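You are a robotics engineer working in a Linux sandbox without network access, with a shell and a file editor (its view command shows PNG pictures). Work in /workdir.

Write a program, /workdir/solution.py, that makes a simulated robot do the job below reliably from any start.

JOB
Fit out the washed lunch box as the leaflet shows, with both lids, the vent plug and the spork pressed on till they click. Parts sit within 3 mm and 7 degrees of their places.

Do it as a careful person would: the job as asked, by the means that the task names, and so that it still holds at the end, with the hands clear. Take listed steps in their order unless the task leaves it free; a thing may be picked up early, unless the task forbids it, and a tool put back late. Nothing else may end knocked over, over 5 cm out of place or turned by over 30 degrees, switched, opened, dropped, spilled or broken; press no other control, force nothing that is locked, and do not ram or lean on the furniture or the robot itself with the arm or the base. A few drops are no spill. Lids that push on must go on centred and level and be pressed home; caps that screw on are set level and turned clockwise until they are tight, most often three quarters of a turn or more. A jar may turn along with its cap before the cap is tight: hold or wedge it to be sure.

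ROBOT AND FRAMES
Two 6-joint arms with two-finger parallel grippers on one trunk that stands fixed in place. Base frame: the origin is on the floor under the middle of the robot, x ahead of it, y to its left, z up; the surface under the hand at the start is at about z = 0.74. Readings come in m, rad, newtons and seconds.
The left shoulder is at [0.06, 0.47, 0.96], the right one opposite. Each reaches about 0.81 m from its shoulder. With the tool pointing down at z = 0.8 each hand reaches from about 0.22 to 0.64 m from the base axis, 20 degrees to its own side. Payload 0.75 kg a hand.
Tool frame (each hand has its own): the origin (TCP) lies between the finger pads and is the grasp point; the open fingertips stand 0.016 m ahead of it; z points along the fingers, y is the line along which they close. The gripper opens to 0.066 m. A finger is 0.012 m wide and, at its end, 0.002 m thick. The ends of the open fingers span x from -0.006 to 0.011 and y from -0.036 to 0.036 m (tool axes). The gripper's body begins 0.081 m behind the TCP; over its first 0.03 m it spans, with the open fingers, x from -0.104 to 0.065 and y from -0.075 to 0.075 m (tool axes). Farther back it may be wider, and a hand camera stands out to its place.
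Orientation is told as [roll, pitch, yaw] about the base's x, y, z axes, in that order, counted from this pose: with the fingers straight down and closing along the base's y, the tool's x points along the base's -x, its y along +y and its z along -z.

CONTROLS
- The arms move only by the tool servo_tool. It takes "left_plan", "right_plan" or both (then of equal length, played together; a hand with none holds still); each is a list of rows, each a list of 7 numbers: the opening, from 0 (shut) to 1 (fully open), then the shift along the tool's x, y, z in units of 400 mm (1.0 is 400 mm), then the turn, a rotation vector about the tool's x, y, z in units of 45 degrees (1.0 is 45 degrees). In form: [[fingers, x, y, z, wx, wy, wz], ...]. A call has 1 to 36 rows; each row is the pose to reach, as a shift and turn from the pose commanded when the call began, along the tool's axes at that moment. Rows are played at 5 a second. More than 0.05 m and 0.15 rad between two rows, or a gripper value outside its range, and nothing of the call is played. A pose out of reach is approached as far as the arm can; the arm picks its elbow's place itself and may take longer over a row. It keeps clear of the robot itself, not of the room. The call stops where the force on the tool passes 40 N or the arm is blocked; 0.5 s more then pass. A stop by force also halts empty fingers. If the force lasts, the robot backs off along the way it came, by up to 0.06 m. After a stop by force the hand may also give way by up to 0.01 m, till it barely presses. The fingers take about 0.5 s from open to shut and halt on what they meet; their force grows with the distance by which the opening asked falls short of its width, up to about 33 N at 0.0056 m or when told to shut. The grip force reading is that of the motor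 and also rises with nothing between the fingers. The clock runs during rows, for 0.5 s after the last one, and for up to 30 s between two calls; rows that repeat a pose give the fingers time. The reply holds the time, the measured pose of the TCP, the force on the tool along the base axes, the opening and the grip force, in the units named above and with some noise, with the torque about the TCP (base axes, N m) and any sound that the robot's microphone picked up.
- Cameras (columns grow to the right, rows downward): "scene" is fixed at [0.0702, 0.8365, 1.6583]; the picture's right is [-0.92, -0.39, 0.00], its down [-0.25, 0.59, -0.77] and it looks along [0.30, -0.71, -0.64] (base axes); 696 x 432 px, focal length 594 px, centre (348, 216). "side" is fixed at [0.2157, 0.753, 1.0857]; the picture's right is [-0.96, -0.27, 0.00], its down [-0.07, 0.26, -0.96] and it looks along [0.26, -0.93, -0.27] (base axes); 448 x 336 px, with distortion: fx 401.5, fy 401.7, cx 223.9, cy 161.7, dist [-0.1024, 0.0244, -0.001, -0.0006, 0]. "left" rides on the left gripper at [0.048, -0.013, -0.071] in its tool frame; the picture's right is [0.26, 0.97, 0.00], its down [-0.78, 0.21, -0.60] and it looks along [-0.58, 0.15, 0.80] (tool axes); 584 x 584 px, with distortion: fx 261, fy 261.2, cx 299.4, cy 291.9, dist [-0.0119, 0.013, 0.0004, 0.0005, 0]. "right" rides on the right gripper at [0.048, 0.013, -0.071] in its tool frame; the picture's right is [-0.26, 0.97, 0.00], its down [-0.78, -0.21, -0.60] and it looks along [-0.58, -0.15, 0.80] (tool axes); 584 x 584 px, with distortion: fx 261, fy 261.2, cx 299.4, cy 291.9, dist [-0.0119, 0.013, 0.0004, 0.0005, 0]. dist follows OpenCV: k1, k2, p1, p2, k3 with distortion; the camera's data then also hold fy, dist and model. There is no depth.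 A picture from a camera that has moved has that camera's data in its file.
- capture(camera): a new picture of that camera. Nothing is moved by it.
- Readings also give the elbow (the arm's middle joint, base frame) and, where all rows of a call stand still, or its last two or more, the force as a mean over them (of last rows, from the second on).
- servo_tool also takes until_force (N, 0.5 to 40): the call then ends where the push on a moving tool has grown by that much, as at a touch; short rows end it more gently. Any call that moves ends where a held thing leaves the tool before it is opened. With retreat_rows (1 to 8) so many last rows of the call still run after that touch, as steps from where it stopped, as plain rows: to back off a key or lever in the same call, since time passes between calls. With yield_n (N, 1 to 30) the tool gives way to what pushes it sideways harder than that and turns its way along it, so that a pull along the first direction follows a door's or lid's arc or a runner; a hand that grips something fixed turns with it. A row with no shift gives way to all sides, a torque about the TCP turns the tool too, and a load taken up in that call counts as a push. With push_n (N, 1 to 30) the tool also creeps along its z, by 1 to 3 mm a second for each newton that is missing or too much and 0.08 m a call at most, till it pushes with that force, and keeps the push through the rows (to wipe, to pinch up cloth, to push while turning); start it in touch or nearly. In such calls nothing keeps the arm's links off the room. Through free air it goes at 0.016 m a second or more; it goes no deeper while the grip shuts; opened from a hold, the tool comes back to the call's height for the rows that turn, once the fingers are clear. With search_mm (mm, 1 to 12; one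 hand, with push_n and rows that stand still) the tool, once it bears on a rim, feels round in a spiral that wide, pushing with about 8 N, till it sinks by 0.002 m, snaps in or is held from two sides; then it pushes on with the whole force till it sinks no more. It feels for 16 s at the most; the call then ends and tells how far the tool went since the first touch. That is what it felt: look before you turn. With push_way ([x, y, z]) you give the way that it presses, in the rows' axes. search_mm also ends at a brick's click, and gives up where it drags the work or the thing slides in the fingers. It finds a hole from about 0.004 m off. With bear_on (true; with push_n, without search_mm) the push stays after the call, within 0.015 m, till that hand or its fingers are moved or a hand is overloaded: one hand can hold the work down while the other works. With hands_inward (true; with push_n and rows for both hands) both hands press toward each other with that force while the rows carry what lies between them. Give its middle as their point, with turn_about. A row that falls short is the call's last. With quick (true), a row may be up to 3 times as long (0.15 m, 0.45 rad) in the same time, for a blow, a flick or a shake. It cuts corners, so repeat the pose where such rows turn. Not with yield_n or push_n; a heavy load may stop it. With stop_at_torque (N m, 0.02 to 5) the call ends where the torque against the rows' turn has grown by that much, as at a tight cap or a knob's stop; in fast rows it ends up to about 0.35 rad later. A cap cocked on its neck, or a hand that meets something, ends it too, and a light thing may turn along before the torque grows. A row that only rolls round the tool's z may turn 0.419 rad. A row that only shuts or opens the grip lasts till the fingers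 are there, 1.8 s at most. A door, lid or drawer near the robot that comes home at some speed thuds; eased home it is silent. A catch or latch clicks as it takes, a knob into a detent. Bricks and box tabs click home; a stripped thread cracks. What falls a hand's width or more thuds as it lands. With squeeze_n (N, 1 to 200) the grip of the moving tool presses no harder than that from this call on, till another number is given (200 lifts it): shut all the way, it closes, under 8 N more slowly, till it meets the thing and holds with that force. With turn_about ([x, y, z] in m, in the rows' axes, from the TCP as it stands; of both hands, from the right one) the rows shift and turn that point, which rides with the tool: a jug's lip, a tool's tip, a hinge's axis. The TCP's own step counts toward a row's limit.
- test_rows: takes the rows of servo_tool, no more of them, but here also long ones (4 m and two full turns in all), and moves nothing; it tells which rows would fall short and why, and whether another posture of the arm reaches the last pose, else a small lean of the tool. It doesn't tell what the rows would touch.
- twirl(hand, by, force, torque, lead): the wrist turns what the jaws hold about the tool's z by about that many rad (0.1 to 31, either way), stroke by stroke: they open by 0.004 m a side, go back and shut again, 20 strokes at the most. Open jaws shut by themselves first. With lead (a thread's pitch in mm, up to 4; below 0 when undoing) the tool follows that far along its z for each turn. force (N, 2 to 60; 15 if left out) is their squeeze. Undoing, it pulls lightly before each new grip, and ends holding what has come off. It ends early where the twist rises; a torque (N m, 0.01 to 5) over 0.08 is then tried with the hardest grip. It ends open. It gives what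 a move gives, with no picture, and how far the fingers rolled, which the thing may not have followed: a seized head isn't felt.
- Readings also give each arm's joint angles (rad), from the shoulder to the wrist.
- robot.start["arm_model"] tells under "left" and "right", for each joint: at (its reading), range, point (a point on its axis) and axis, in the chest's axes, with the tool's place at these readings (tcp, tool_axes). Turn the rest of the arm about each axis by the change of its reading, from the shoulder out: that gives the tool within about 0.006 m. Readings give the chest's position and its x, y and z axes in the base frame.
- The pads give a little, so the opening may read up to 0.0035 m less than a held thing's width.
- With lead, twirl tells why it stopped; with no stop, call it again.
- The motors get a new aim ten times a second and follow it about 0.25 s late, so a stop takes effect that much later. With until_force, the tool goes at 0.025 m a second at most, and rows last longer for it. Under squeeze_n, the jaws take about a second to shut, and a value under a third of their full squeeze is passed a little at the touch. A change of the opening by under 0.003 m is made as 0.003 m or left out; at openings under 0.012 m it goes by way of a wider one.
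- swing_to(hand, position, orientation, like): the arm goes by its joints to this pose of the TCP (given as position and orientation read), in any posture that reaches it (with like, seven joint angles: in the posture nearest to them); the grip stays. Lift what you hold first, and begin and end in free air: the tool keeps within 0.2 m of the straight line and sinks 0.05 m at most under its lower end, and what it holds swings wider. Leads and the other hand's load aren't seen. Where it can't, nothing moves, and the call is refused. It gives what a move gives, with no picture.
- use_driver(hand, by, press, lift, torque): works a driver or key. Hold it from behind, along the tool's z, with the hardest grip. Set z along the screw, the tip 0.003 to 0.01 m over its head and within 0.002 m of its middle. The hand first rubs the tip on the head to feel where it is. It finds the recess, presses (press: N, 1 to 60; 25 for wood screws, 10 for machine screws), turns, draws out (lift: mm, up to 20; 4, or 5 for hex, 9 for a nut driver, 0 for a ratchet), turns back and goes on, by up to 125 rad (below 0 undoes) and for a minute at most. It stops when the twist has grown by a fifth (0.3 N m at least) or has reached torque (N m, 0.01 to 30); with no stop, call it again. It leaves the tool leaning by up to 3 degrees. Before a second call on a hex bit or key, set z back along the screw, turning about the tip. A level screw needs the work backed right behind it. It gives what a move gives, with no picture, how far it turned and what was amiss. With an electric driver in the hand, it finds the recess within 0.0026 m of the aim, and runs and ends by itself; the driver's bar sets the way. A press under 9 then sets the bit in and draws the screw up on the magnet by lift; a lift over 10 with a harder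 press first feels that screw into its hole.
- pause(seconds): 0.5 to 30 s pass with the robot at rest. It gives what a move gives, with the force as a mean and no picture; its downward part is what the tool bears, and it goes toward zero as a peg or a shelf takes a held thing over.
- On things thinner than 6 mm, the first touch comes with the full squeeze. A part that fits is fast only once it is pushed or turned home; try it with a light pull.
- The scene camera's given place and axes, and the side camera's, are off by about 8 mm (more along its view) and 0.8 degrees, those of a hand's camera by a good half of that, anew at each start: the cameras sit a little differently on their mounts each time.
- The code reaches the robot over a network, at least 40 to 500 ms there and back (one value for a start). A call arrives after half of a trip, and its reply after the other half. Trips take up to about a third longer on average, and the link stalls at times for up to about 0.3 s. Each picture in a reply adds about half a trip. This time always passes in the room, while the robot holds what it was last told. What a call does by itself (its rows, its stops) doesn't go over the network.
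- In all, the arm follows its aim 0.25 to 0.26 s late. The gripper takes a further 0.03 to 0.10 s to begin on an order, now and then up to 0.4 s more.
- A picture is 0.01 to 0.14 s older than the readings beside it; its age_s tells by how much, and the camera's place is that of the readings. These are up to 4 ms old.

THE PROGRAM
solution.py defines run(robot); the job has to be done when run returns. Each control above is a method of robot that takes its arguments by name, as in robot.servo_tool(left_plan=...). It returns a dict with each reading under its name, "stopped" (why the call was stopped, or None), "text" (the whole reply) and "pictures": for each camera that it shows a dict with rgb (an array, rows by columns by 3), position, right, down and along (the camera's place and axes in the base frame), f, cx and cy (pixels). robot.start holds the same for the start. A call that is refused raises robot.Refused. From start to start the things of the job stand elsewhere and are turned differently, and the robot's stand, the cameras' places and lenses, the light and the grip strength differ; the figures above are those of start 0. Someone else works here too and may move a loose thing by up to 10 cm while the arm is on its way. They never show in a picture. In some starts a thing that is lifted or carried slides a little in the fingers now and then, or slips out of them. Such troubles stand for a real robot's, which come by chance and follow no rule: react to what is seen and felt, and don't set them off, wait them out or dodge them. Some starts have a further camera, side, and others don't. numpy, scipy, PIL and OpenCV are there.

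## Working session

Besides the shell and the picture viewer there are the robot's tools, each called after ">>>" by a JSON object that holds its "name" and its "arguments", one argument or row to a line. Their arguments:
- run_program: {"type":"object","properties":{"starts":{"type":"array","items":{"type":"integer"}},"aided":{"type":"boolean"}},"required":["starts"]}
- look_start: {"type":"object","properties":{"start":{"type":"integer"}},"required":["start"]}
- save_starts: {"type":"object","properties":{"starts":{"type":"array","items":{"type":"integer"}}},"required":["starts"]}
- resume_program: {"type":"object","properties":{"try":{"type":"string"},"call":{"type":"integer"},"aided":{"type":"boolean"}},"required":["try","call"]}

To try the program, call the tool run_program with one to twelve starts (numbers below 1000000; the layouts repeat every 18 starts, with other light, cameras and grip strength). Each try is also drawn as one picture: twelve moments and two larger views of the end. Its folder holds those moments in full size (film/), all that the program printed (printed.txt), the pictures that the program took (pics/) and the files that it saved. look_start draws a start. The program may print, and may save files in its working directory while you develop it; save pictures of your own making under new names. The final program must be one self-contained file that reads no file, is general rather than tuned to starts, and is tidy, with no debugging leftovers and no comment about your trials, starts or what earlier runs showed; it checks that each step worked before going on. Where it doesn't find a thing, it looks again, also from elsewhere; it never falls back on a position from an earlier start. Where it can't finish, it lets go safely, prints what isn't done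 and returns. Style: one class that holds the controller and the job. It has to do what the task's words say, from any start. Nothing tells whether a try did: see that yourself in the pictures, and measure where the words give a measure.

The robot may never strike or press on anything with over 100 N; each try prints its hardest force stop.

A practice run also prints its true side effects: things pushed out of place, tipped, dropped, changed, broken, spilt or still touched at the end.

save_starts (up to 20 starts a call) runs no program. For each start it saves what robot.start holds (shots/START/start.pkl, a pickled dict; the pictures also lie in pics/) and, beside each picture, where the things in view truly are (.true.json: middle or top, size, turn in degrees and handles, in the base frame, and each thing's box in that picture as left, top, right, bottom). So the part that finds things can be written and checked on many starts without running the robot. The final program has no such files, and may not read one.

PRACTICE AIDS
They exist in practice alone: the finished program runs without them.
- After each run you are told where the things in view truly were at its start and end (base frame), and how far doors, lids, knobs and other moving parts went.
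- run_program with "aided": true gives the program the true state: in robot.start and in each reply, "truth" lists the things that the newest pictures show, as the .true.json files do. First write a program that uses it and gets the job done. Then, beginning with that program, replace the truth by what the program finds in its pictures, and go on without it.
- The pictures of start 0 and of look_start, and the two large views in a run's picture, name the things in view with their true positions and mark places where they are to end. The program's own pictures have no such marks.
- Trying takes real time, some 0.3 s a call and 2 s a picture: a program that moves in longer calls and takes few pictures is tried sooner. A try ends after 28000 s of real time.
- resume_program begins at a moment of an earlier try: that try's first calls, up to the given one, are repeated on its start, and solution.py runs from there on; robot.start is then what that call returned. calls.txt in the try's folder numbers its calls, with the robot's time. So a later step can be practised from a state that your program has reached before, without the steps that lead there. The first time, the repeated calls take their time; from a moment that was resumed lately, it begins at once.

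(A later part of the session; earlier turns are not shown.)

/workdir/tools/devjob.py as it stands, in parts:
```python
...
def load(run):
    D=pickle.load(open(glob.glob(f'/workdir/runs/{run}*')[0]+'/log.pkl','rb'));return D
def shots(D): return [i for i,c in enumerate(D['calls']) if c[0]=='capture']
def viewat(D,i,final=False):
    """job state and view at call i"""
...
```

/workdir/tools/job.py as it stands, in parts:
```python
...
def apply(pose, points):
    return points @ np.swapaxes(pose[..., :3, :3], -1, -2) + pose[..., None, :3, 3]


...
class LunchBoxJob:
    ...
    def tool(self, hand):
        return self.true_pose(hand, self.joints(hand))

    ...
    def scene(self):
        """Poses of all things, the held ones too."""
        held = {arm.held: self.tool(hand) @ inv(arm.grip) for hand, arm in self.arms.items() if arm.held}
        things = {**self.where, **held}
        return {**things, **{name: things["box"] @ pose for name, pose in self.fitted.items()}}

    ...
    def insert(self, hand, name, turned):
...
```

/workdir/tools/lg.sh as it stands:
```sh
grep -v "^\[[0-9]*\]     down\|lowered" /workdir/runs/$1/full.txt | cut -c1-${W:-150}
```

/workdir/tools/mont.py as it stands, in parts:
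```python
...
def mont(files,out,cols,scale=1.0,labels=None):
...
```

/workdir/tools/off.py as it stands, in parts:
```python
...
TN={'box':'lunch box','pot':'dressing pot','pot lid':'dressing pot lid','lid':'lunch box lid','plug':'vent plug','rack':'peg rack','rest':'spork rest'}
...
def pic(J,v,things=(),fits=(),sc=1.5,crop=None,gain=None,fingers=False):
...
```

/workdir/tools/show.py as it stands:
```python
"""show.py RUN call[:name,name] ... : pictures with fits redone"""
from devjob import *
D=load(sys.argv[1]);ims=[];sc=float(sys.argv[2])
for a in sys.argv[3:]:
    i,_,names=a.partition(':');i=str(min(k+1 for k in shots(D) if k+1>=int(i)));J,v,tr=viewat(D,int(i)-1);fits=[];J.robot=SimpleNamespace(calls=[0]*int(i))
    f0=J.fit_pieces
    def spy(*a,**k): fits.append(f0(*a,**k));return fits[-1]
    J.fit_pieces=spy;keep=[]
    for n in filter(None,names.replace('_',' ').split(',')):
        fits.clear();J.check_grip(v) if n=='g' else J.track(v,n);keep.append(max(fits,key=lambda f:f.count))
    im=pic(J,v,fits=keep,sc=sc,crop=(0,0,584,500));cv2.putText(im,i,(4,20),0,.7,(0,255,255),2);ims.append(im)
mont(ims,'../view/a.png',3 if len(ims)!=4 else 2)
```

View /workdir/view/a.png

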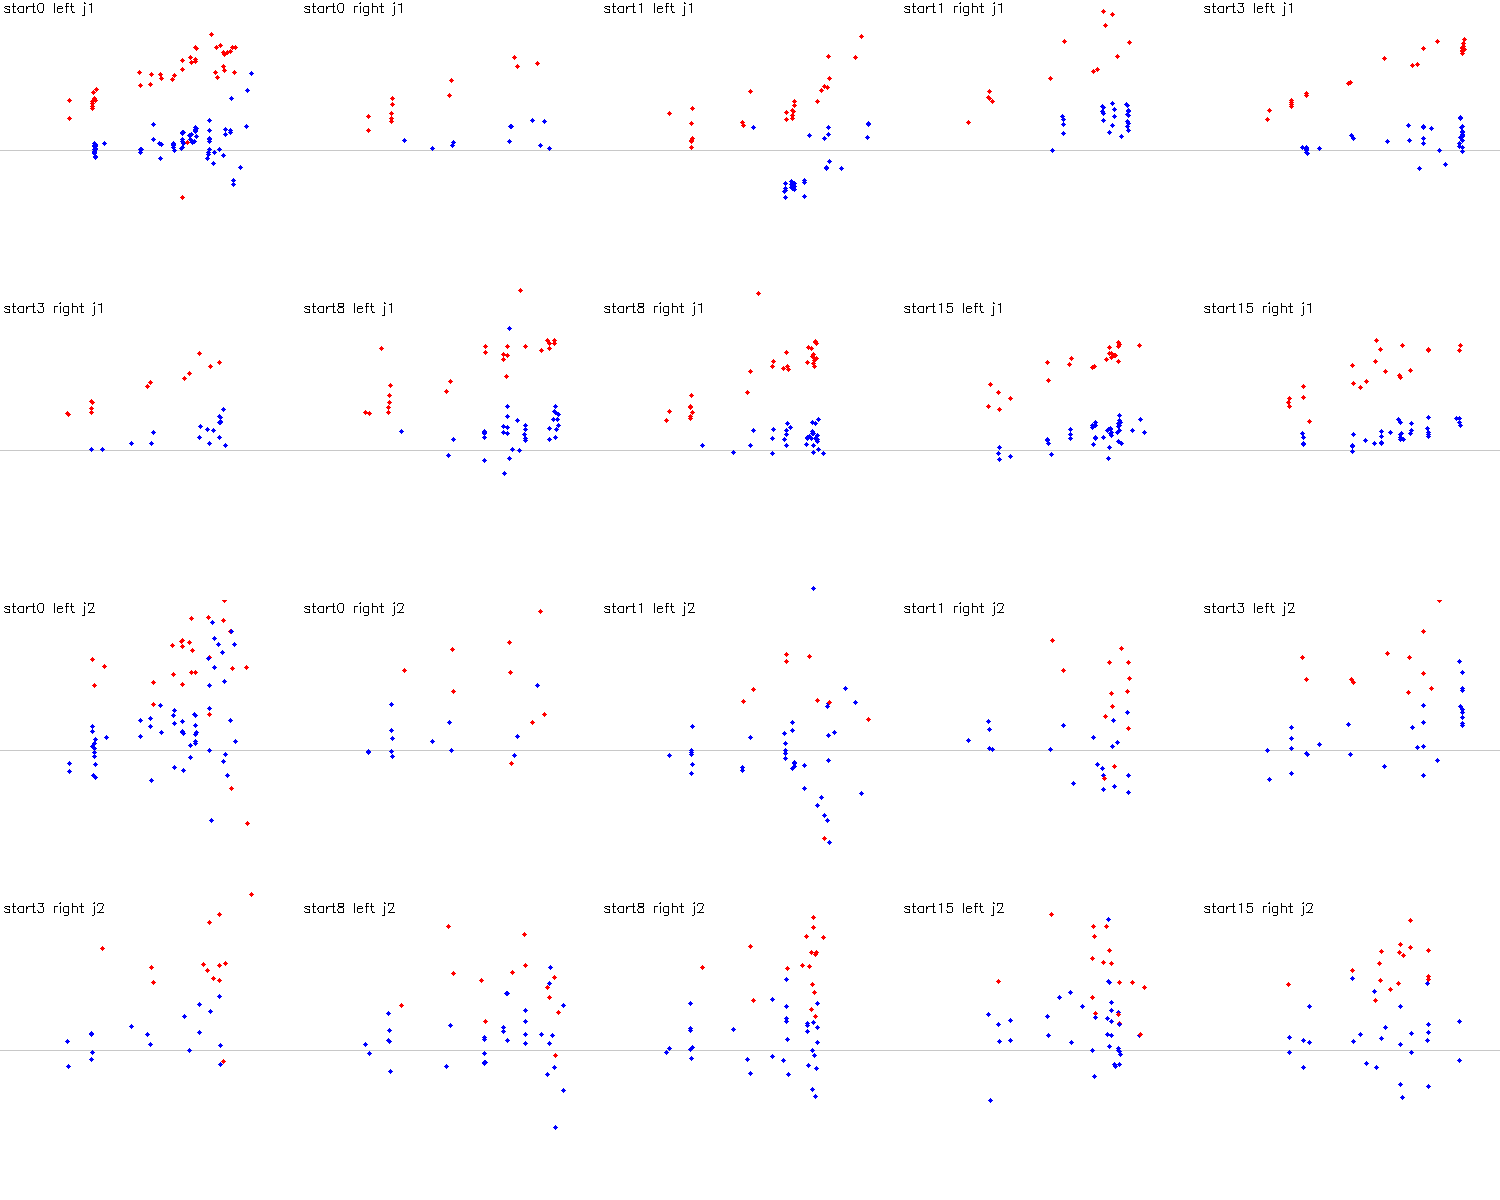

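```bash
cd /workdir; sh tools/lg.sh 020_start8 | sed -n '/MARK arrange/,$p' | head -90
```

```text
MARK arrange 193
[196] track pot 153 0.86 [-2.9  0.5  1.3  0.1  0.  -2.3] [0.2 0.2 0.2 0.3 0.3 1.9]
[196] ===== pot left 1.33 -15.0
[200] track pot 140 0.85 [ 1.  -0.  -0.   0.   0.1 -1.2] [0.3 0.2 0.2 0.2 0.2 2.2]
[208] closed 37.0 [-0.4 -0.  -0.4] -0.2 33.4
[210] grip pot 126 0.89 [-0.3  0.6  0.5  0.1  0.4 -0.1]
[212] grip pot 122 0.86 [-0.1  0.1  0.2  0.1 -0.  -0. ]
[212] track box 176 0.79 [-1.5 -2.   0.   0.  -0.2  2.9] [0.1 0.1 0.2 0.2 0.2 0.1]
[221] grip pot 114 0.8 [ 0.  -0.1 -0.1  0.2 -0.3 -0.1]
[221] track box 135 0.8 [-0.2  0.2  0.5  0.   0.2 -0.5] [0.2 0.3 0.1 0.2 0.2 0.3]
[221] line up 16.0 [-0.1 -0.1 -0.1  0.4 -0.3 -0.6]
[231] grip pot 102 0.72 [-0.2  0.1 -0.2 -0.1 -0.3  0.1]
[231] sunk 1.25 [ 2.2  1.4  1.   0.1 -0.7  0.2]
[234] snaps 0
[235] track box 160 0.73 [ 0.9 -2.4 -0.3 -0.  -0.1  1.1] [0.1 0.1 0.1 0.2 0.2 0.2]
[235] measure pot 103 0.66 [-0.6  1.2  1.1 -0.  -0.1 -0.6] [0.2 0.2 0.2 0.2 0.2 1.5]
TRUE pot [ 48.5 -28.9   4. ] -98 tilt 0 [0.744, 0.784]
MARK pot 236
[239] track pot lid 93 0.98 [-0.9 -0.1 -0.6  0.1 -0.   3. ] [0.1 0.1 0.2 0.3 0.3 1.7]
[239] ===== pot lid right 1.07 -5.0
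[243] track pot lid 96 0.95 [ 0.7  0.1  0.2 -0.  -0.1 -2.9] [0.1 0.  0.1 0.3 0.3 1.5]
[253] closed 44.6 [-1.6 -0.  -1.1] -0.02 32.9
[255] grip pot lid 100 0.96 [-0.3 -0.7  0.1  0.  -0.5  0.1]
[257] grip pot lid 97 0.93 [-0.  -0.  -0.  -0.1  0.1  0. ]
[257] track box 119 0.57 [ 0.2  4.1  0.   0.   0.2 -1.1] [0.1 0.1 0.2 0.2 0.3 0.1]
[266] grip pot lid 56 0.55 [-0.2 -0.   0.2  0.  -0.  -0. ] SLID 77 0.69 [-0.9 -0.3 -0.  -0.7  6.4  0. ]
[266] track box 158 0.96 [-0.7 -3.6  0.4  0.  -0.3  0.4] [0.1 0.1 0.2 0.1 0.1 0.1]
[266] line up 16.0 [-1.1 -3.3  1.8  5.7 -0.7  0.5]
[272] grip pot lid 43 0.43 [-0.8 -0.3  0.1 -0.2  0.2  0. ] SLID 81 0.71 [-1.5 -0.4  0.6 -0.9  4.3  0.2]
[272] track box 144 0.92 [ 0.1  0.3  0.1  0.1 -0.   0. ] [0.1 0.1 0.2 0.1 0.1 0.1]
[272] line up 16.0 [-0.3 -0.4  0.5  4.6 -1.2  0.1]
[281] grip pot lid 48 0.6 [-0.7  0.   0.1  0.1  0.  -0.1] SLID 58 0.67 [-0.5  0.2  0.8  0.4 -1.7 -0.2]
[281] track box 149 0.96 [ 0.3 -0.2 -0.4  0.3 -0.   0.3] [0.1 0.1 0.2 0.1 0.1 0.1]
[281] line up 16.0 [ 1.2 -1.5  1.8 -1.  -0.2  0.5]
[292] grip pot lid 41 0.72 [ 0.  -0.  -0.2  0.2 -0.3 -0. ] SLID 59 0.87 [ 1.3 -0.2  1.1 -0.  -8.8  0. ]
[292] sunk 5.37 [ 2.1 -1.1  1.7 -0.3 -9.9  0.1]
[292] BLOCKED
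[299] grip pot lid 60 0.6 [-0.4  0.   0.3  0.   0.3 -0. ] SLID 76 0.78 [ 1.6  0.5 -1.5  0.6 -0.9 -0. ]
[299] track box 160 0.94 [-0.6 -1.1  0.2 -0.5  0.1 -0.8] [0.1 0.1 0.2 0.1 0.1 0.1]
[299] line up 16.0 [-0.9  0.6 -0.9 -1.3  0.8 -0.9]
[310] grip pot lid 47 0.47 [-0.4  0.1  0.3  0.3  0.2 -0. ] SLID 71 0.63 [-2.2 -0.7 -0.6 -0.8 13.1  0.1]
[310] sunk 12.28 [ 2.7 -1.5  8.1 -0.1 11.5 -0.3]
[310] BLOCKED
[318] grip pot lid 60 0.61 [-0.4 -0.1 -0.2  0.1 -0.1 -0. ]
[318] track box 150 0.96 [ 0.1 -0.3 -0.1  0.4 -0.1  0.1] [0.1 0.2 0.2 0.1 0.1 0.1]
[318] line up 16.0 [ 0.  -0.9 -0.8  0.2  0.1  0.1]
[329] grip pot lid 33 0.52 [ 0.3  0.  -0.6 -0.  -0.4  0. ] SLID 54 0.86 [ 0.4  0.   0.8 -0.4 -6.3  0.3]
[329] sunk 5.91 [ 1.7 -2.2  3.4  0.2 -6.6 -0.3]
[329] BLOCKED
[336] grip pot lid 46 0.53 [ 0.1 -0.1 -0.1 -0.1  0.1  0. ] SLID 72 0.75 [-0.5 -0.3 -2.3  1.   7.8 -0.3]
[336] track box 153 0.97 [-0.2 -0.4  0.2 -0.1  0.1 -0.3] [0.1 0.1 0.2 0.1 0.1 0.1]
[336] line up 16.0 [-0.7  0.4 -2.4  7.4  1.3 -0.5]
[342] grip pot lid 49 0.63 [-0.1  0.1  0.2  0.  -0.1 -0. ]
[342] track box 149 0.96 [ 0.5 -0.2  0.   0.1 -0.1 -0. ] [0.1 0.2 0.1 0.1 0.1 0.1]
[342] line up 16.0 [ 0.8 -0.9 -1.3 -0.   0.  -0.2]
[357] grip pot lid 30 0.62 [-0.   0.1  0.1  0.  -0.1 -0. ] SLID 50 0.94 [ 0.4  0.6  2.3 -0.3 -8.3  0.2]
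[357] sunk 6.81 [ 0.9 -0.4  3.7  0.1 -8.4  0.1]
[357] BLOCKED
[364] grip pot lid 49 0.57 [-0.  -0.2  0.  -0.1  0.1  0.1] SLID 59 0.64 [-0.1 -0.3  0.5 -0.5 -0.8  0.4]
[364] track box 153 0.95 [-0.6 -1.2 -0.  -0.1  0.1 -0.5] [0.1 0.1 0.2 0.1 0.1 0.1]
[364] line up 16.0 [-0.7 -1.6  2.6 -0.9 -0.  -0.6]
[372] grip pot lid 51 0.7 [-0.   0.1  0.1 -0.1 -0.1  0.1] SLID 59 0.69 [-0.2 -0.   0.6 -0.2 -1.4  0.3]
[372] sunk 6.15 [ 2.5 -0.7  5.1  0.5 -2.3 -0. ]
[372] BLOCKED
[380] grip pot lid 47 0.48 [-0.7  0.1  0.5  0.2  0.3 -0. ] SLID 84 0.7 [-0.2 -0.3 -1.3 -0.8  5.5  0.4]
[380] track box 148 0.96 [-0.  -0.4  0.  -0.2 -0.  -0.2] [0.1 0.1 0.2 0.1 0.1 0.1]
[380] line up 16.0 [-0.2 -0.4 -1.9  3.7 -1.5 -0.1]
[384] grip pot lid 48 0.48 [-0.1 -0.1 -0.5 -0.   0.   0. ] SLID 77 0.73 [-0.2  0.  -0.9 -0.5  4.7  0.1]
[384] track box 155 0.97 [-0.2 -0.  -0.   0.1 -0.  -0.2] [0.1 0.1 0.2 0.1 0.1 0.1]
[384] line up 16.0 [-0.4  0.4 -2.8  4.8 -0.8 -0. ]
[393] grip pot lid 43 0.58 [-0.1 -0.  -0.3  0.1 -0.2 -0. ] SLID 55 0.71 [ 0.2 -0.1  0.8  0.  -6.1  0.1]
[393] track box 153 0.96 [ 0.2 -0.6 -0.1  0.1 -0.1 -0.1] [0.1 0.2 0.2 0.1 0.1 0.1]
[393] line up 16.0 [ 0.7 -0.8  2.  -5.5 -0.4 -0.1]
[402] grip pot lid 47 0.49 [-0.  -0.1 -0.1  0.1  0.1 -0. ] SLID 75 0.68 [-0.3  0.1 -0.7 -0.3  8.  -0. ]
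[402] track box 155 0.97 [-0.1  0.  -0.  -0.1  0.1 -0. ] [0.1 0.1 0.2 0.1 0.1 0.1]
[402] line up 16.0 [-0.6  1.5 -2.3  8.5 -0.4  0.1]
Setback: the pot lid does not line up with its place
[407] track box 216 0.88 [ 0.5  0.8 -0.4 -0.2  0.  -0. ] [0.1 0.1 0.1 0.2 0.2 0.1]
[407] flip [(218, 0.88), (205, 0.73)]
[407] ===== pot lid right 0.36 -5.0
[409] grip pot lid 33 0.31 [ 0.2 -0.  -0.5  0.  -0.3  0. ] SLID 106 0.95 [  1.8   0.9   1.5   0.4 -14.1  -0.1]
[409] track box 81 0.95 [-2.1 -0.7  0.3 -0.1  0.1 -0.2] [1.8 0.5 0.7 0.3 0.3 0.2]
[461] STOPPED stopped in row 2 (right hand): the arm was blocked (hand on the other arm); the commanded pose is now the measured one
[462] grip pot lid 88 0.84 [ 0.1  0.1 -0.6  0.5 -0.2 -0. ] SLID 105 0.94 [ 0.1  0.2 -0.9  1.8 -0.4 -0. ]
[462] track box 98 0.8 [ 1.9  0.5 -0.4 -0.1  0.  -0.1] [0.2 0.3 0.4 0.3 0.2 0.2]
[462] line up 16.0 [ -81.    78.  -116.   -15.    -6.5   10.9]
[491] grip pot lid 93 0.89 [ 0.  -0.   0.1  0.4 -0.  -0. ] SLID 107 0.97 [-0.1  0.2  0.3  1.5  1.4 -0.3]
[491] track box 97 0.87 [ 0.2 -0.8  0.4  0.1 -0.1 -0. ] [0.2 0.4 0.7 0.3 0.3 0.1]
[491] line up 16.0 [ -81.5   86.6 -116.7   -3.4   -0.8    9.5]
[510] grip pot lid 53 0.47 [-0.3 -0.2 -0.9  0.1 -0.3  0. ] SLID 106 0.95 [  0.2   0.1  -0.5  -0.1 -15.5   0.1]
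```

```bash
cd /workdir; sh tools/lg.sh 020_start0 | sed -n '/MARK pot lid/,$p' | head -110
```

```text
MARK pot lid 243
[245] track long divider 175 0.92 [ 0.8 -0.9 -0.7  0.1  0.2 -0.1] [0.1 0.1 0.3 0.1 0.2 0.1]
[245] flip [(173, 0.92), (152, 0.82)]
[245] ===== long divider left 1.95 15.0
[249] track long divider 254 0.93 [-1.1 -0.4  0.7 -0.2 -0.  -0.1] [0.2 0.1 0.3 0.2 0.3 0. ]
[249] flip [(257, 0.93), (233, 0.87)]
[258] closed 7.8 [-1.7  0.   1.5] 0.96 33.3
[260] grip long divider 74 0.89 [ 0.4  0.6  1.1 -1.5 -3.5 -0.8] SLID 103 0.82 [  0.1  -0.1  -0.2   0.  -12.2   0.7]
[262] grip long divider 72 0.52 [ 0.3 -0.  -0.  -0.2  0.2  0.1] SLID 93 0.85 [ 2.2  0.4 -1.8 -1.2 13.5 -1.9]
[262] track box 195 0.99 [ 0.8  0.8  0.5  0.1 -0.3  0.1] [0.1 0.2 0.1 0.2 0.2 0.1]
[272] grip long divider 111 0.88 [-0.1  0.1  0.2 -0.2 -0.2 -0.2]
[272] track box 73 0.97 [-0.5 -0.1  0.3  0.   0.  -0.1] [0.1 0.2 0.1 0.2 0.3 0.2]
[272] line up 64.0 [-0.2 -0.9 -1.  -0.5  0.4 -0.5]
[280] grip long divider 118 0.94 [-0.2  0.1  0.1  0.  -0.2 -0.2]
[280] track box 76 0.97 [-0.8 -0.1  0.3  0.  -0.   0. ] [0.6 0.4 0.7 0.2 0.3 0.2]
[282] grip long divider 111 0.87 [ 0.  -0.1  0.1 -0.1 -0.2  0.1]
[282] track box 104 0.98 [ 0.4 -0.1  0.  -0.  -0.  -0.1] [0.2 0.2 0.3 0.3 0.3 0.3]
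[293] sunk 9.5 [ 0.6  0.2  9.1  0.3  0.4 -0. ]
[296] snaps 0
[297] track box 118 0.92 [ 1.7  0.  -0.6  0.1  0.2 -0.2] [0.1 0.1 0.2 0.2 0.3 0.1]
[297] measure long divider 179 0.93 [-0.4  0.  -0.   0.1 -0.   0. ] [0.2 0.1 0.4 0.1 0.2 0.1]
TRUE long divider [11.  0.  4.] 90 tilt 0 [0.744, 0.792]
MARK long divider 298
[300] track short divider 132 0.88 [ 0.9 -2.9 -0.3 -0.2  0.   0.2] [0.1 0.1 0.3 0.1 0.3 0.1]
[300] ===== short divider left 2.71 -10.0
[304] track short divider 135 0.88 [-0.2 -0.5  0.  -0.   0.  -0.1] [0.1 0.  0.3 0.1 0.2 0.1]
[311] closed 2.0 [ 1.   0.  -0.5] 0.22 33.1
[313] grip short divider 85 0.92 [-0.  -0.1 -0.1 -0.5 -0.7 -0. ]
[315] grip short divider 65 0.71 [ 0.  -0.  -0.1  0.3  0.1  0.1]
[315] track box 189 0.95 [-1.1  0.3  0.6 -0.1  0.4  0. ] [0.  0.2 0.1 0.3 0.1 0.1]
[320] grip short divider 51 0.55 [ 0.   0.1 -0.1  0.1 -0.1 -0. ]
[320] track box 229 0.93 [ 0.3  0.5 -0.3  0.1 -0.2 -0.1] [0.  0.2 0.1 0.3 0.1 0. ]
[320] line up 64.0 [-0.5 -0.2 -1.4  0.3  0.1 -0. ]
[325] grip short divider 52 0.57 [ 0.1  0.1 -0.  -0.1  0.  -0. ]
[325] track box 248 0.95 [ 0.1  0.1 -0.1  0.  -0.1 -0. ] [0.  0.1 0.1 0.3 0.1 0. ]
[327] grip short divider 55 0.59 [-0.   0.1 -0.   0.1  0.1 -0. ]
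[327] track box 188 0.88 [ 0.2 -0.3  0.3 -0.1  0.2  0. ] [0.  0.1 0.1 0.3 0.1 0.1]
[340] sunk 11.41 [-1.2 -1.3 11.3  0.3 -0.1  0.1]
[343] snaps 0
[344] track box 208 0.9 [ 1.1  1.   0.1 -0.1 -0.   0.5] [0.  0.1 0.1 0.2 0.1 0.1]
[344] measure short divider 66 0.49 [-0.5 -0.1 -0.  -0.3 -0.  -0.2] [0.4 0.1 0.5 0.1 0.2 0.1]
TRUE short divider [51.  1.  4.] -180 tilt 0 [0.744, 0.792]
MARK short divider 345
[347] track ice pack 202 0.97 [-0.7 -1.9 -0.3  0.  -0.1 -0.5] [0.1 0.1 0.1 0.3 0.3 0.1]
[347] ===== ice pack left 0.98 0.0
[351] track ice pack 235 0.93 [ 0.4  0.4  0.3  0.2  0.1 -0. ] [0.1 0.  0.1 0.2 0.3 0.1]
[357] closed 41.1 [-0.4 -0.  -1.5] -0.13 33.5
[359] grip ice pack 230 0.9 [ 0.4  0.  -0.2  0.8 -0.2 -0.2]
[361] grip ice pack 204 0.79 [ 0.   0.2 -0.1  0.   0.1 -0.2]
[361] track box 128 0.98 [ 0.5 -0.9 -0.2 -0.1 -0.2  0.2] [0.1 0.2 0.2 0.1 0.3 0.1]
[375] grip ice pack 226 0.88 [ 0.1 -0.2 -0.1 -0.  -0.5  0.3]
[375] track box 62 0.97 [-12.7  -1.1   0.1   0.2  -0.   -0.2] [10.   1.6  0.7  0.3  0.3  0.7]
[375] line up 18.0 [  1.5 -13.4   5.5   1.    1.1  -0.1]
[384] grip ice pack 226 0.88 [-0.  -0.  -0.1 -0.   0.   0. ]
[384] track box 57 0.97 [-0.  -0.2 -0.   0.   0.  -0. ] [10.   1.3  0.7  0.3  0.3  0.6]
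[384] line up 18.0 [ 0.  -0.5 -0.2  0.9  0.2 -0.2]
[390] grip ice pack 219 0.85 [-0.   0.   0.  -0.1  0.  -0. ]
[390] sunk 8.59 [ 1.9  1.3  7.5  0.7 -1.5 -0. ]
[390] BLOCKED
[399] grip ice pack 236 0.92 [ 0. -0.  0. -0. -0.  0.]
[399] track box 58 0.97 [-0.   0.2 -0.   0.   0.   0.7] [10.   1.4  0.7  0.3  0.3  0.6]
[399] line up 18.0 [ 0.8  0.5 -0.4  1.3  0.7  0.6]
[410] grip ice pack 226 0.88 [-0.   0.  -0.  -0.   0.2 -0. ]
[410] sunk 8.81 [ 3.1  1.7  7.2  0.9 -2.2 -0.1]
[410] BLOCKED
[419] grip ice pack 235 0.92 [ 0. -0.  0.  0.  0.  0.]
[419] track box 59 0.97 [-0.  -0.5  0.  -0.  -0.   0.1] [10.   1.4  0.7  0.3  0.3  0.6]
[419] line up 18.0 [1.3 0.6 1.3 0.8 0.2 0.4]
[425] grip ice pack 208 0.81 [-0.   0.  -0.  -0.   0.1 -0. ]
[425] sunk 7.98 [ 2.4  0.6  6.9  0.6 -1.6 -0.2]
[425] BLOCKED
[436] grip ice pack 229 0.9 [ 0.  -0.   0.   0.   0.1  0. ]
[436] track box 59 0.97 [ 4.8  0.2 -0.   0.  -0.  -0.1] [0.6 1.4 0.7 0.3 0.3 0.6]
[436] line up 18.0 [ 0.4  4.   0.4  1.5  0.8 -0.4]
[440] grip ice pack 216 0.85 [-0.  0. -0. -0. -0. -0.]
[440] track box 62 0.97 [-16.9  -0.2  -0.   -0.    0.   -0.1] [10.   1.5  0.7  0.3  0.3  0.6]
[440] line up 18.0 [  0.  -17.7   3.5   0.8   0.6  -0. ]
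[448] grip ice pack 230 0.9 [-0.  -0.  -0.   0.1  0.1 -0. ]
[448] track box 58 0.97 [-0.1 -0.3  0.  -0.   0.   0.5] [10.   1.4  0.7  0.3  0.3  0.6]
[448] line up 18.0 [0.2 0.6 0.8 1.  0.5 0.3]
[455] grip ice pack 218 0.85 [ 0.   0.   0.  -0.1 -0.1  0. ]
[455] sunk 8.14 [ 2.8  1.5  7.1  0.6 -1.5 -0.1]
[455] BLOCKED
[460] grip ice pack 232 0.91 [ 0.  -0.   0.1  0.1 -0.   0. ]
[460] track box 52 0.96 [-9.4 -1.5 -0.   0.   0.   0.9] [10.   1.5  0.7  0.3  0.3  0.7]
[460] line up 18.0 [ 3.3 -9.2  3.7  0.8  0.3  0.8]
[467] grip ice pack 232 0.91 [-0.  -0.  -0.1  0.1  0.1 -0. ]
[467] track box 38 0.95 [ 0.  -0.5  0.  -0.  -0.   0.6] [10.   1.4  0.7  0.3  0.3  0.7]
Setback: the box is not where it was
[472] track box 198 0.97 [ 8.3  1.8 -0.3 -0.1  0.2  0.3] [0.1 0.2 0.2 0.2 0.2 0.1]
[472] flip [(207, 0.92), (200, 0.7)]
[472] ===== ice pack left 3.01 0.0
[473] STOPPED stopped in row 31 (left hand): the arm was blocked (hand on the other arm); the commanded pose is now the measured one
[474] grip ice pack 238 0.93 [-0.1  0.   0.1  0.1  0.1 -0.1]
[474] track box 102 0.98 [ 3.7 -0.9 -0.3  0.3 -0.2  0.1] [0.4 0.3 0.3 0.2 0.1 0.2]
[475] STOPPED stopped in row 5 (left hand): the arm was blocked (hand on the other arm); the commanded pose is now the measured one
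[516] STOPPED stopped in row 7 (left hand): the arm was blocked (hand on the other arm); the commanded pose is now the measured one
[553] grip ice pack 242 0.94 [-0.1  0.  -0.1 -0.   0.   0.1]
[553] track box 28 0.93 [ 0.   0.1  0.7 -0.2  0.   0.1] [10.   1.2  0.7  0.3  0.3  0.6]
Setback: the box is not where it was
[555] STOPPED stopped in row 6 (left hand): the force on the tool passed its limit at 136 N (the readings are from after the stop) (forearm on the oth
[557] track box 208 0.89 [-3.   0.8  0.  -0.4  0.1 -0.1] [0.1 0.2 0.2 0.2 0.2 0.1]
[557] flip [(209, 0.9), (205, 0.85)]
[557] ===== ice pack left 2.94 0.0
[559] grip ice pack 240 0.94 [ 0.1  0.   0.1  0.1  0.  -0.1]
[559] track box 60 0.97 [ 3.6 -0.6  1.   0.3  0.1  0.5] [0.3 0.8 0.6 0.3 0.3 0.4]
[620] grip ice pack 113 0.44 [0.8 0.7 1.4 0.3 0.7 0.3] SLID 250 0.95 [-0.6 -0.   5.3 -0.2 -0.7  0.1]
[620] track box 35 0.92 [ 1.7  0.2 -0.4 -0.2 -0.1  0.4] [0.8 0.8 0.7 0.2 0.3 0.6]
Setback: the box is not where it was
[625] track box 211 0.9 [-3.5  0.9 -0.8 -0.2 -0.1 -0.4] [0.1 0.2 0.2 0.2 0.2 0.1]
```

```bash
cd /workdir/tools; python3 show.py 020_start0 1.0 260:g 262:g 272:g 320:g,box 361:g,box 375:g,box
```

```text
[260] grip long divider 83 0.72 [ 0.7  0.1  0.1 -0.  -0.3 -0.4] SLID 103 0.82 [  0.1  -0.1  -0.2   0.  -12.2   0.7]
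[262] grip long divider 72 0.52 [ 0.3 -0.  -0.  -0.2  0.2  0.1] SLID 93 0.85 [ 2.2  0.4 -1.8 -1.2 13.5 -1.9]
[272] grip long divider 111 0.88 [-0.1  0.1  0.2 -0.2 -0.2 -0.2]
[320] grip short divider 51 0.55 [ 0.   0.1 -0.1  0.1 -0.1 -0. ]
[320] track box 229 0.93 [ 0.3  0.5 -0.3  0.1 -0.2 -0.1] [0.  0.2 0.1 0.3 0.1 0. ]
[361] grip ice pack 204 0.79 [ 0.   0.2 -0.1  0.   0.1 -0.2]
[361] track box 128 0.98 [ 0.5 -0.9 -0.2 -0.1 -0.2  0.2] [0.1 0.2 0.2 0.1 0.3 0.1]
[375] grip ice pack 226 0.88 [ 0.1 -0.2 -0.1 -0.  -0.5  0.3]
[375] track box 62 0.97 [-12.7  -1.1   0.1   0.2  -0.   -0.2] [10.   1.6  0.7  0.3  0.3  0.7]
```

View /workdir/view/a.png

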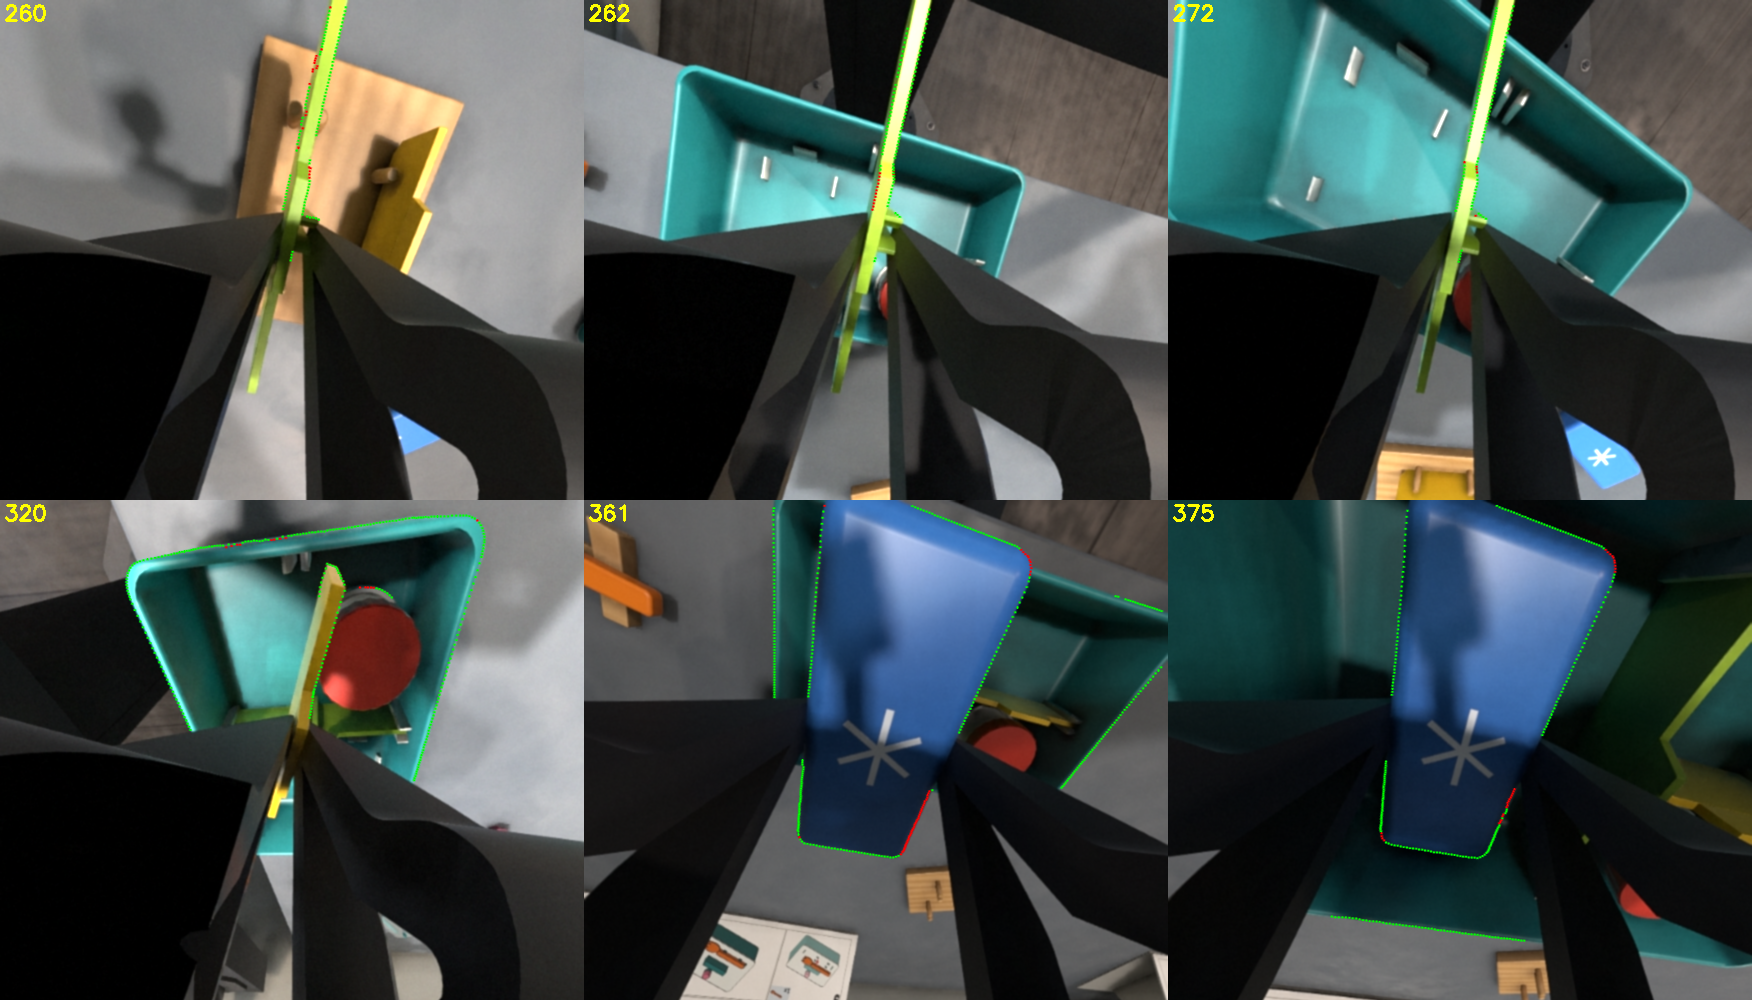

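```bash
cd /workdir/tools; cat slips.py; cat > slips2.py <<'E'
from devjob import *
for r in sys.argv[1:]:
    D=load(r);last=None;print(r)
    for i in shots(D):
        n,kw,rec,st=D['calls'][i];st=pickle.loads(st);h=kw['camera'];arm=st['arms'][h]
        if not arm.held: continue
        J=LunchBoxJob(SimpleNamespace(start=D['start']));vars(J).update(st);J.reading=rec
        for k in HANDS: J.arms[k].errors=D['arms'][k].errors
        t=next((t for t in rec['truth'] if t['name']==TN.get(arm.held,arm.held)),None)
        if t is None: print(i+1,arm.held,'not in view');continue
        p=apply(inv(J.tool(h)),np.array([t['centre']]))[0]/MM
        if last is None or last[0]!=arm.held or norm(p-last[1])>2 or abs(t['tilt']-last[2])>2: print(' ',i+1,arm.held,p,'tilt',t['tilt'],'w %.1f'%(rec[h+'_width']*1e3),'' if last is None or last[0]!=arm.held else '<<<')
        last=arm.held,p,t['tilt']
E
python3 slips2.py 020_start1 020_start3 019_start15; python3 slips2.py 020_start0 | head -20;  python3 slips2.py 020_start8 | head -12
```

```text
"""true pose of the held thing in the tool at every picture"""
from devjob import *
def slips(run):
  D=load(run);last=None
  for i in shots(D):
    n,kw,rec,st=D['calls'][i];st=pickle.loads(st);h=kw['camera'];arm=st['arms'][h]
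    if not arm.held: last=None;continue
    J=LunchBoxJob(SimpleNamespace(start=D['start']));vars(J).update(st);t=[t for t in rec['truth'] if t['name']==TN.get(arm.held,arm.held)]
    if not t: continue
    c=(inv(J.tool(h))@np.r_[t[0]['centre'],1])[:3]*1000;e=apply(inv(arm.grip),SHAPES[arm.held].solids.reshape(-1,3));
    print(i+1,arm.held,'t %.0f'%J.reading['time'],'z true-tool %.1f'%((t[0]['centre'][2]-J.tool(h)[2,3])*1000),'tilt',t[0]['tilt'],'w %.1f'%(J.reading[h+'_width']*1000))
slips(sys.argv[1])
020_start1
020_start0
020_start8Traceback (most recent call last):
  File "/workdir/tools/slips2.py", line 11, in <module>
    p=apply(inv(J.tool(h)),np.array([t['centre']]))[0]/MM
                ~~~~~~^^^
  File "/workdir/tools/job.py", line 378, in tool
    return self.true_pose(hand, self.joints(hand))
                                ~~~~~~~~~~~^^^^^^
  File "/workdir/tools/job.py", line 375, in joints
    return joints_of(hand, self.read_pose(hand))
                           ~~~~~~~~~~~~~~^^^^^^
  File "/workdir/tools/job.py", line 357, in read_pose
    roll, pitch, yaw = self.reading[hand + "_orientation"]
                       ~~~~~~~~~~~~^^^^^^^^^^^^^^^^^^^^^^^
KeyError: 'left_orientation'
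Traceback (most recent call last):
  File "/workdir/tools/slips2.py", line 11, in <module>
    p=apply(inv(J.tool(h)),np.array([t['centre']]))[0]/MM
                ~~~~~~^^^
  File "/workdir/tools/job.py", line 378, in tool
    return self.true_pose(hand, self.joints(hand))
                                ~~~~~~~~~~~^^^^^^
  File "/workdir/tools/job.py", line 375, in joints
    return joints_of(hand, self.read_pose(hand))
                           ~~~~~~~~~~~~~~^^^^^^
  File "/workdir/tools/job.py", line 357, in read_pose
    roll, pitch, yaw = self.reading[hand + "_orientation"]
                       ~~~~~~~~~~~~^^^^^^^^^^^^^^^^^^^^^^^
KeyError: 'left_orientation'
Traceback (most recent call last):
  File "/workdir/tools/slips2.py", line 11, in <module>
    p=apply(inv(J.tool(h)),np.array([t['centre']]))[0]/MM
                ~~~~~~^^^
  File "/workdir/tools/job.py", line 378, in tool
    return self.true_pose(hand, self.joints(hand))
                                ~~~~~~~~~~~^^^^^^
  File "/workdir/tools/job.py", line 375, in joints
    return joints_of(hand, self.read_pose(hand))
                           ~~~~~~~~~~~~~~^^^^^^
  File "/workdir/tools/job.py", line 357, in read_pose
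    roll, pitch, yaw = self.reading[hand + "_orientation"]
                       ~~~~~~~~~~~~^^^^^^^^^^^^^^^^^^^^^^^
KeyError: 'left_orientation'
```

```bash
cd /workdir/tools; sed -i 's/;J.reading=rec$//' slips2.py; sed -i "s/rec\[h+'_width'\]/J.reading[h+'_width']/" slips2.py; python3 slips2.py 020_start1 020_start3 019_start15; python3 slips2.py 020_start0 | head -20;  python3 slips2.py 020_start8 | head -12; python3 - <<'E'
import sys;sys.path.insert(0,'/workdir/tools')
from devjob import *
D=load('020_start1');print(D['calls'][shots(D)[3]][2].keys());print(D['calls'][shots(D)[3]][2]['truth'][0])
E
```

```text
020_start1
  102 ice pack [ 9.6  1.8 16.4] tilt 2 w 41.0 
  104 ice pack [ 8.1 -1.6 16.2] tilt 1 w 41.0 <<<
  164 box [-38.5  49.6  25.1] tilt 2 w 2.4 
  167 box [-36.2  64.   26. ] tilt 1 w 2.4 <<<
  198 pot [ 6.4  5.4 18.2] tilt 0 w 36.7 
  200 pot [-4.4 -1.6 16.2] tilt 2 w 36.7 <<<
  289 pot lid [ 6.7 -3.6 12.2] tilt 1 w 44.3 
  291 pot lid [10.  -1.2 13. ] tilt 1 w 44.3 <<<
  352 pot lid [ 9.6 -0.9 13.7] tilt 7 w 44.3 <<<
020_start3
  95 box [-34.6 -53.3  24.2] tilt 1 w 2.5 
  97 box [-33.5 -61.7  29.1] tilt 4 w 2.5 <<<
  127 pot [ 7.   2.3 21. ] tilt 0 w 36.7 
  129 pot [ 9.1 -0.4 19.8] tilt 0 w 36.7 <<<
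019_start15
  58 box [-22.9 -84.   25.2] tilt 1 w 2.3 
  60 box [-27.9 -85.2  26.4] tilt 1 w 2.3 <<<
  82 pot [10.6 -5.5 23.3] tilt 0 w 37.1 
  84 pot [ 4.6 -6.4 22.6] tilt 0 w 37.1 <<<
  130 pot lid [ 8.2 -5.9 12. ] tilt 0 w 44.4 
  132 pot lid [ 5.4 -6.2 11.7] tilt 1 w 44.4 <<<
  181 long divider [ 8.7 -6.8 16.7] tilt 0 w 8.1 
  183 long divider [ 6.5 -6.5 17.1] tilt 0 w 8.1 <<<
  189 long divider [ 8.7 -5.8 16.6] tilt 0 w 8.1 <<<
  236 short divider [ 8.  -7.2 24.9] tilt 0 w 2.0 
  238 short divider [12.1  0.6 23.8] tilt 1 w 2.0 <<<
  244 short divider [11.7  3.2 25.1] tilt 1 w 2.0 <<<
  254 short divider [11.7  0.4 23.8] tilt 0 w 2.0 <<<
  283 ice pack [ 4.1 -7.1 13.3] tilt 0 w 41.2 
  285 ice pack [ 6.  -6.5 13.3] tilt 1 w 41.2 <<<
  325 lid [ 7.4 -6.1 13.8] tilt 0 w 13.3 
  327 lid [10.1  4.8 14.5] tilt 0 w 13.3 <<<
  367 plug [11.1  5.9 14.8] tilt 0 w 18.3 
  433 spork [17.1  6.2 12. ] tilt 1 w 11.9 
  435 spork [25.8  4.2  9.7] tilt 1 w 11.9 <<<
020_start0
  99 pot lid [ 0.9 -0.7 12.2] tilt 0 w 44.4 
  101 pot lid [ 1.9 -3.4 10.8] tilt 0 w 44.4 <<<
  139 box [-27.7 -59.6  36.6] tilt 0 w 2.4 
  141 box [-29.5 -56.7  36.2] tilt 1 w 2.4 <<<
  172 pot [-0.3 -1.5 18.5] tilt 0 w 37.1 
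  174 pot [ 1.9 -2.9 19.1] tilt 1 w 37.1 <<<
  214 pot lid [ 0.6 -1.6 10.9] tilt 0 w 44.4 
  216 pot lid [ 1.5 -3.5 13.4] tilt 1 w 44.4 <<<
  260 long divider [ 8.5 -0.1 15.5] tilt 1 w 7.8 
  262 long divider [ 4.6 -3.7 14.6] tilt 13 w 7.8 <<<
  272 long divider [ 5.  -3.4 16.3] tilt 2 w 7.8 <<<
  313 short divider [ 0.4  0.5 24.8] tilt 0 w 2.0 
  359 ice pack [ 1.9  1.4 13.4] tilt 0 w 41.1 
  361 ice pack [ 3.1 -2.9 15.2] tilt 1 w 41.1 <<<
  474 ice pack [ 0.9  1.4 13.7] tilt 2 w 41.1 <<<
  553 ice pack [ 3.9  3.8 14.6] tilt 12 w 41.1 <<<
  559 ice pack [ 3.6  3.6 14.2] tilt 2 w 41.1 <<<
  620 ice pack [ 3.2  3.3 20.5] tilt 20 w 41.1 <<<
  628 ice pack [ 3.9  7.2 17.2] tilt 35 w 41.1 <<<
020_start8
  140 plug [ 6.9 -3.5 17.9] tilt 0 w 18.5 
  176 box [ 17.7 -51.7  26.7] tilt 1 w 2.3 
  178 box [ 12.7 -58.2  27.2] tilt 1 w 2.3 <<<
  210 pot [11.4 -1.3 19.1] tilt 0 w 37.0 
  212 pot [ 8.6 -4.2 19.6] tilt 1 w 37.0 <<<
  255 pot lid [ 7.7  3.9 12.9] tilt 0 w 44.6 
  257 pot lid [ 3.7  5.3 13.3] tilt 0 w 44.6 <<<
  272 pot lid [ 3.5  5.3 13.6] tilt 6 w 44.6 <<<
  281 pot lid [ 4.   5.3 12.9] tilt 10 w 44.6 <<<
  299 pot lid [ 3.3  5.7 13.1] tilt 2 w 44.6 <<<
  318 pot lid [ 3.7  5.4 13.4] tilt 12 w 44.6 <<<
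dict_keys(['stopped', 'text', 'taken', 'truth', 'pictures'])
{'name': 'lunch box', 'centre': [0.531, -0.097, 0.77], 'size': [0.186, 0.118, 0.06], 'yaw': -76.0, 'tilt': 0, 'foot_top_z': [0.74, 0.8]}
```

```bash
cd /workdir; grep -n "SLID\|left the tool\|slid" runs/01[2-9]*/printed.txt | cut -c1-220 | head -30; cd tools; for r in 012 013 014 015 016 017 018; do python3 slips.py $r 2>/dev/null | awk -v r=$r '{k=$2 $3; z=$(NF-4); if (k==pk && (z-pz>2.5 || pz-z>2.5)) print r, prev " -> " $0; pk=k; pz=z; prev=$0}'; done
```

```text
012 61 box t 120 z true-tool -26.8 tilt 1 w 2.3 -> 64 box t 131 z true-tool -29.4 tilt 1 w 2.3
013 195 long divider t 282 z true-tool -26.4 tilt 1 w 8.1 -> 198 long divider t 284 z true-tool -32.5 tilt 2 w 1.7
013 274 ice pack t 375 z true-tool -13.8 tilt 1 w 41.2 -> 276 ice pack t 378 z true-tool -94.6 tilt 142 w 0.0
013 276 ice pack t 378 z true-tool -94.6 tilt 142 w 0.0 -> 281 ice pack t 384 z true-tool -49.5 tilt 142 w 0.0
013 281 ice pack t 384 z true-tool -49.5 tilt 142 w 0.0 -> 292 ice pack t 396 z true-tool 5.8 tilt 133 w 0.0
014 188 long divider t 275 z true-tool -32.7 tilt 0 w 1.7 -> 194 long divider t 281 z true-tool -39.5 tilt 1 w 1.7
```

```bash
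cd /workdir/tools; cat > t17.py <<'E'
from devjob import *
ims=[]
for r,i in (('020_start0',260),('020_start0',315),('019_start15',183),('019_start15',238)):
    D=load(r);J,v,tr=viewat(D,i-1);h=v.hand;n=J.arms[h].held
    ims.append(pic(J,v,things=[(n,J.scene()[n])],sc=1.6,crop=(130,0,440,584),fingers=True))
mont(ims,'../view/a.png',4)
E
python3 t17.py
```

```text
(no output)
```

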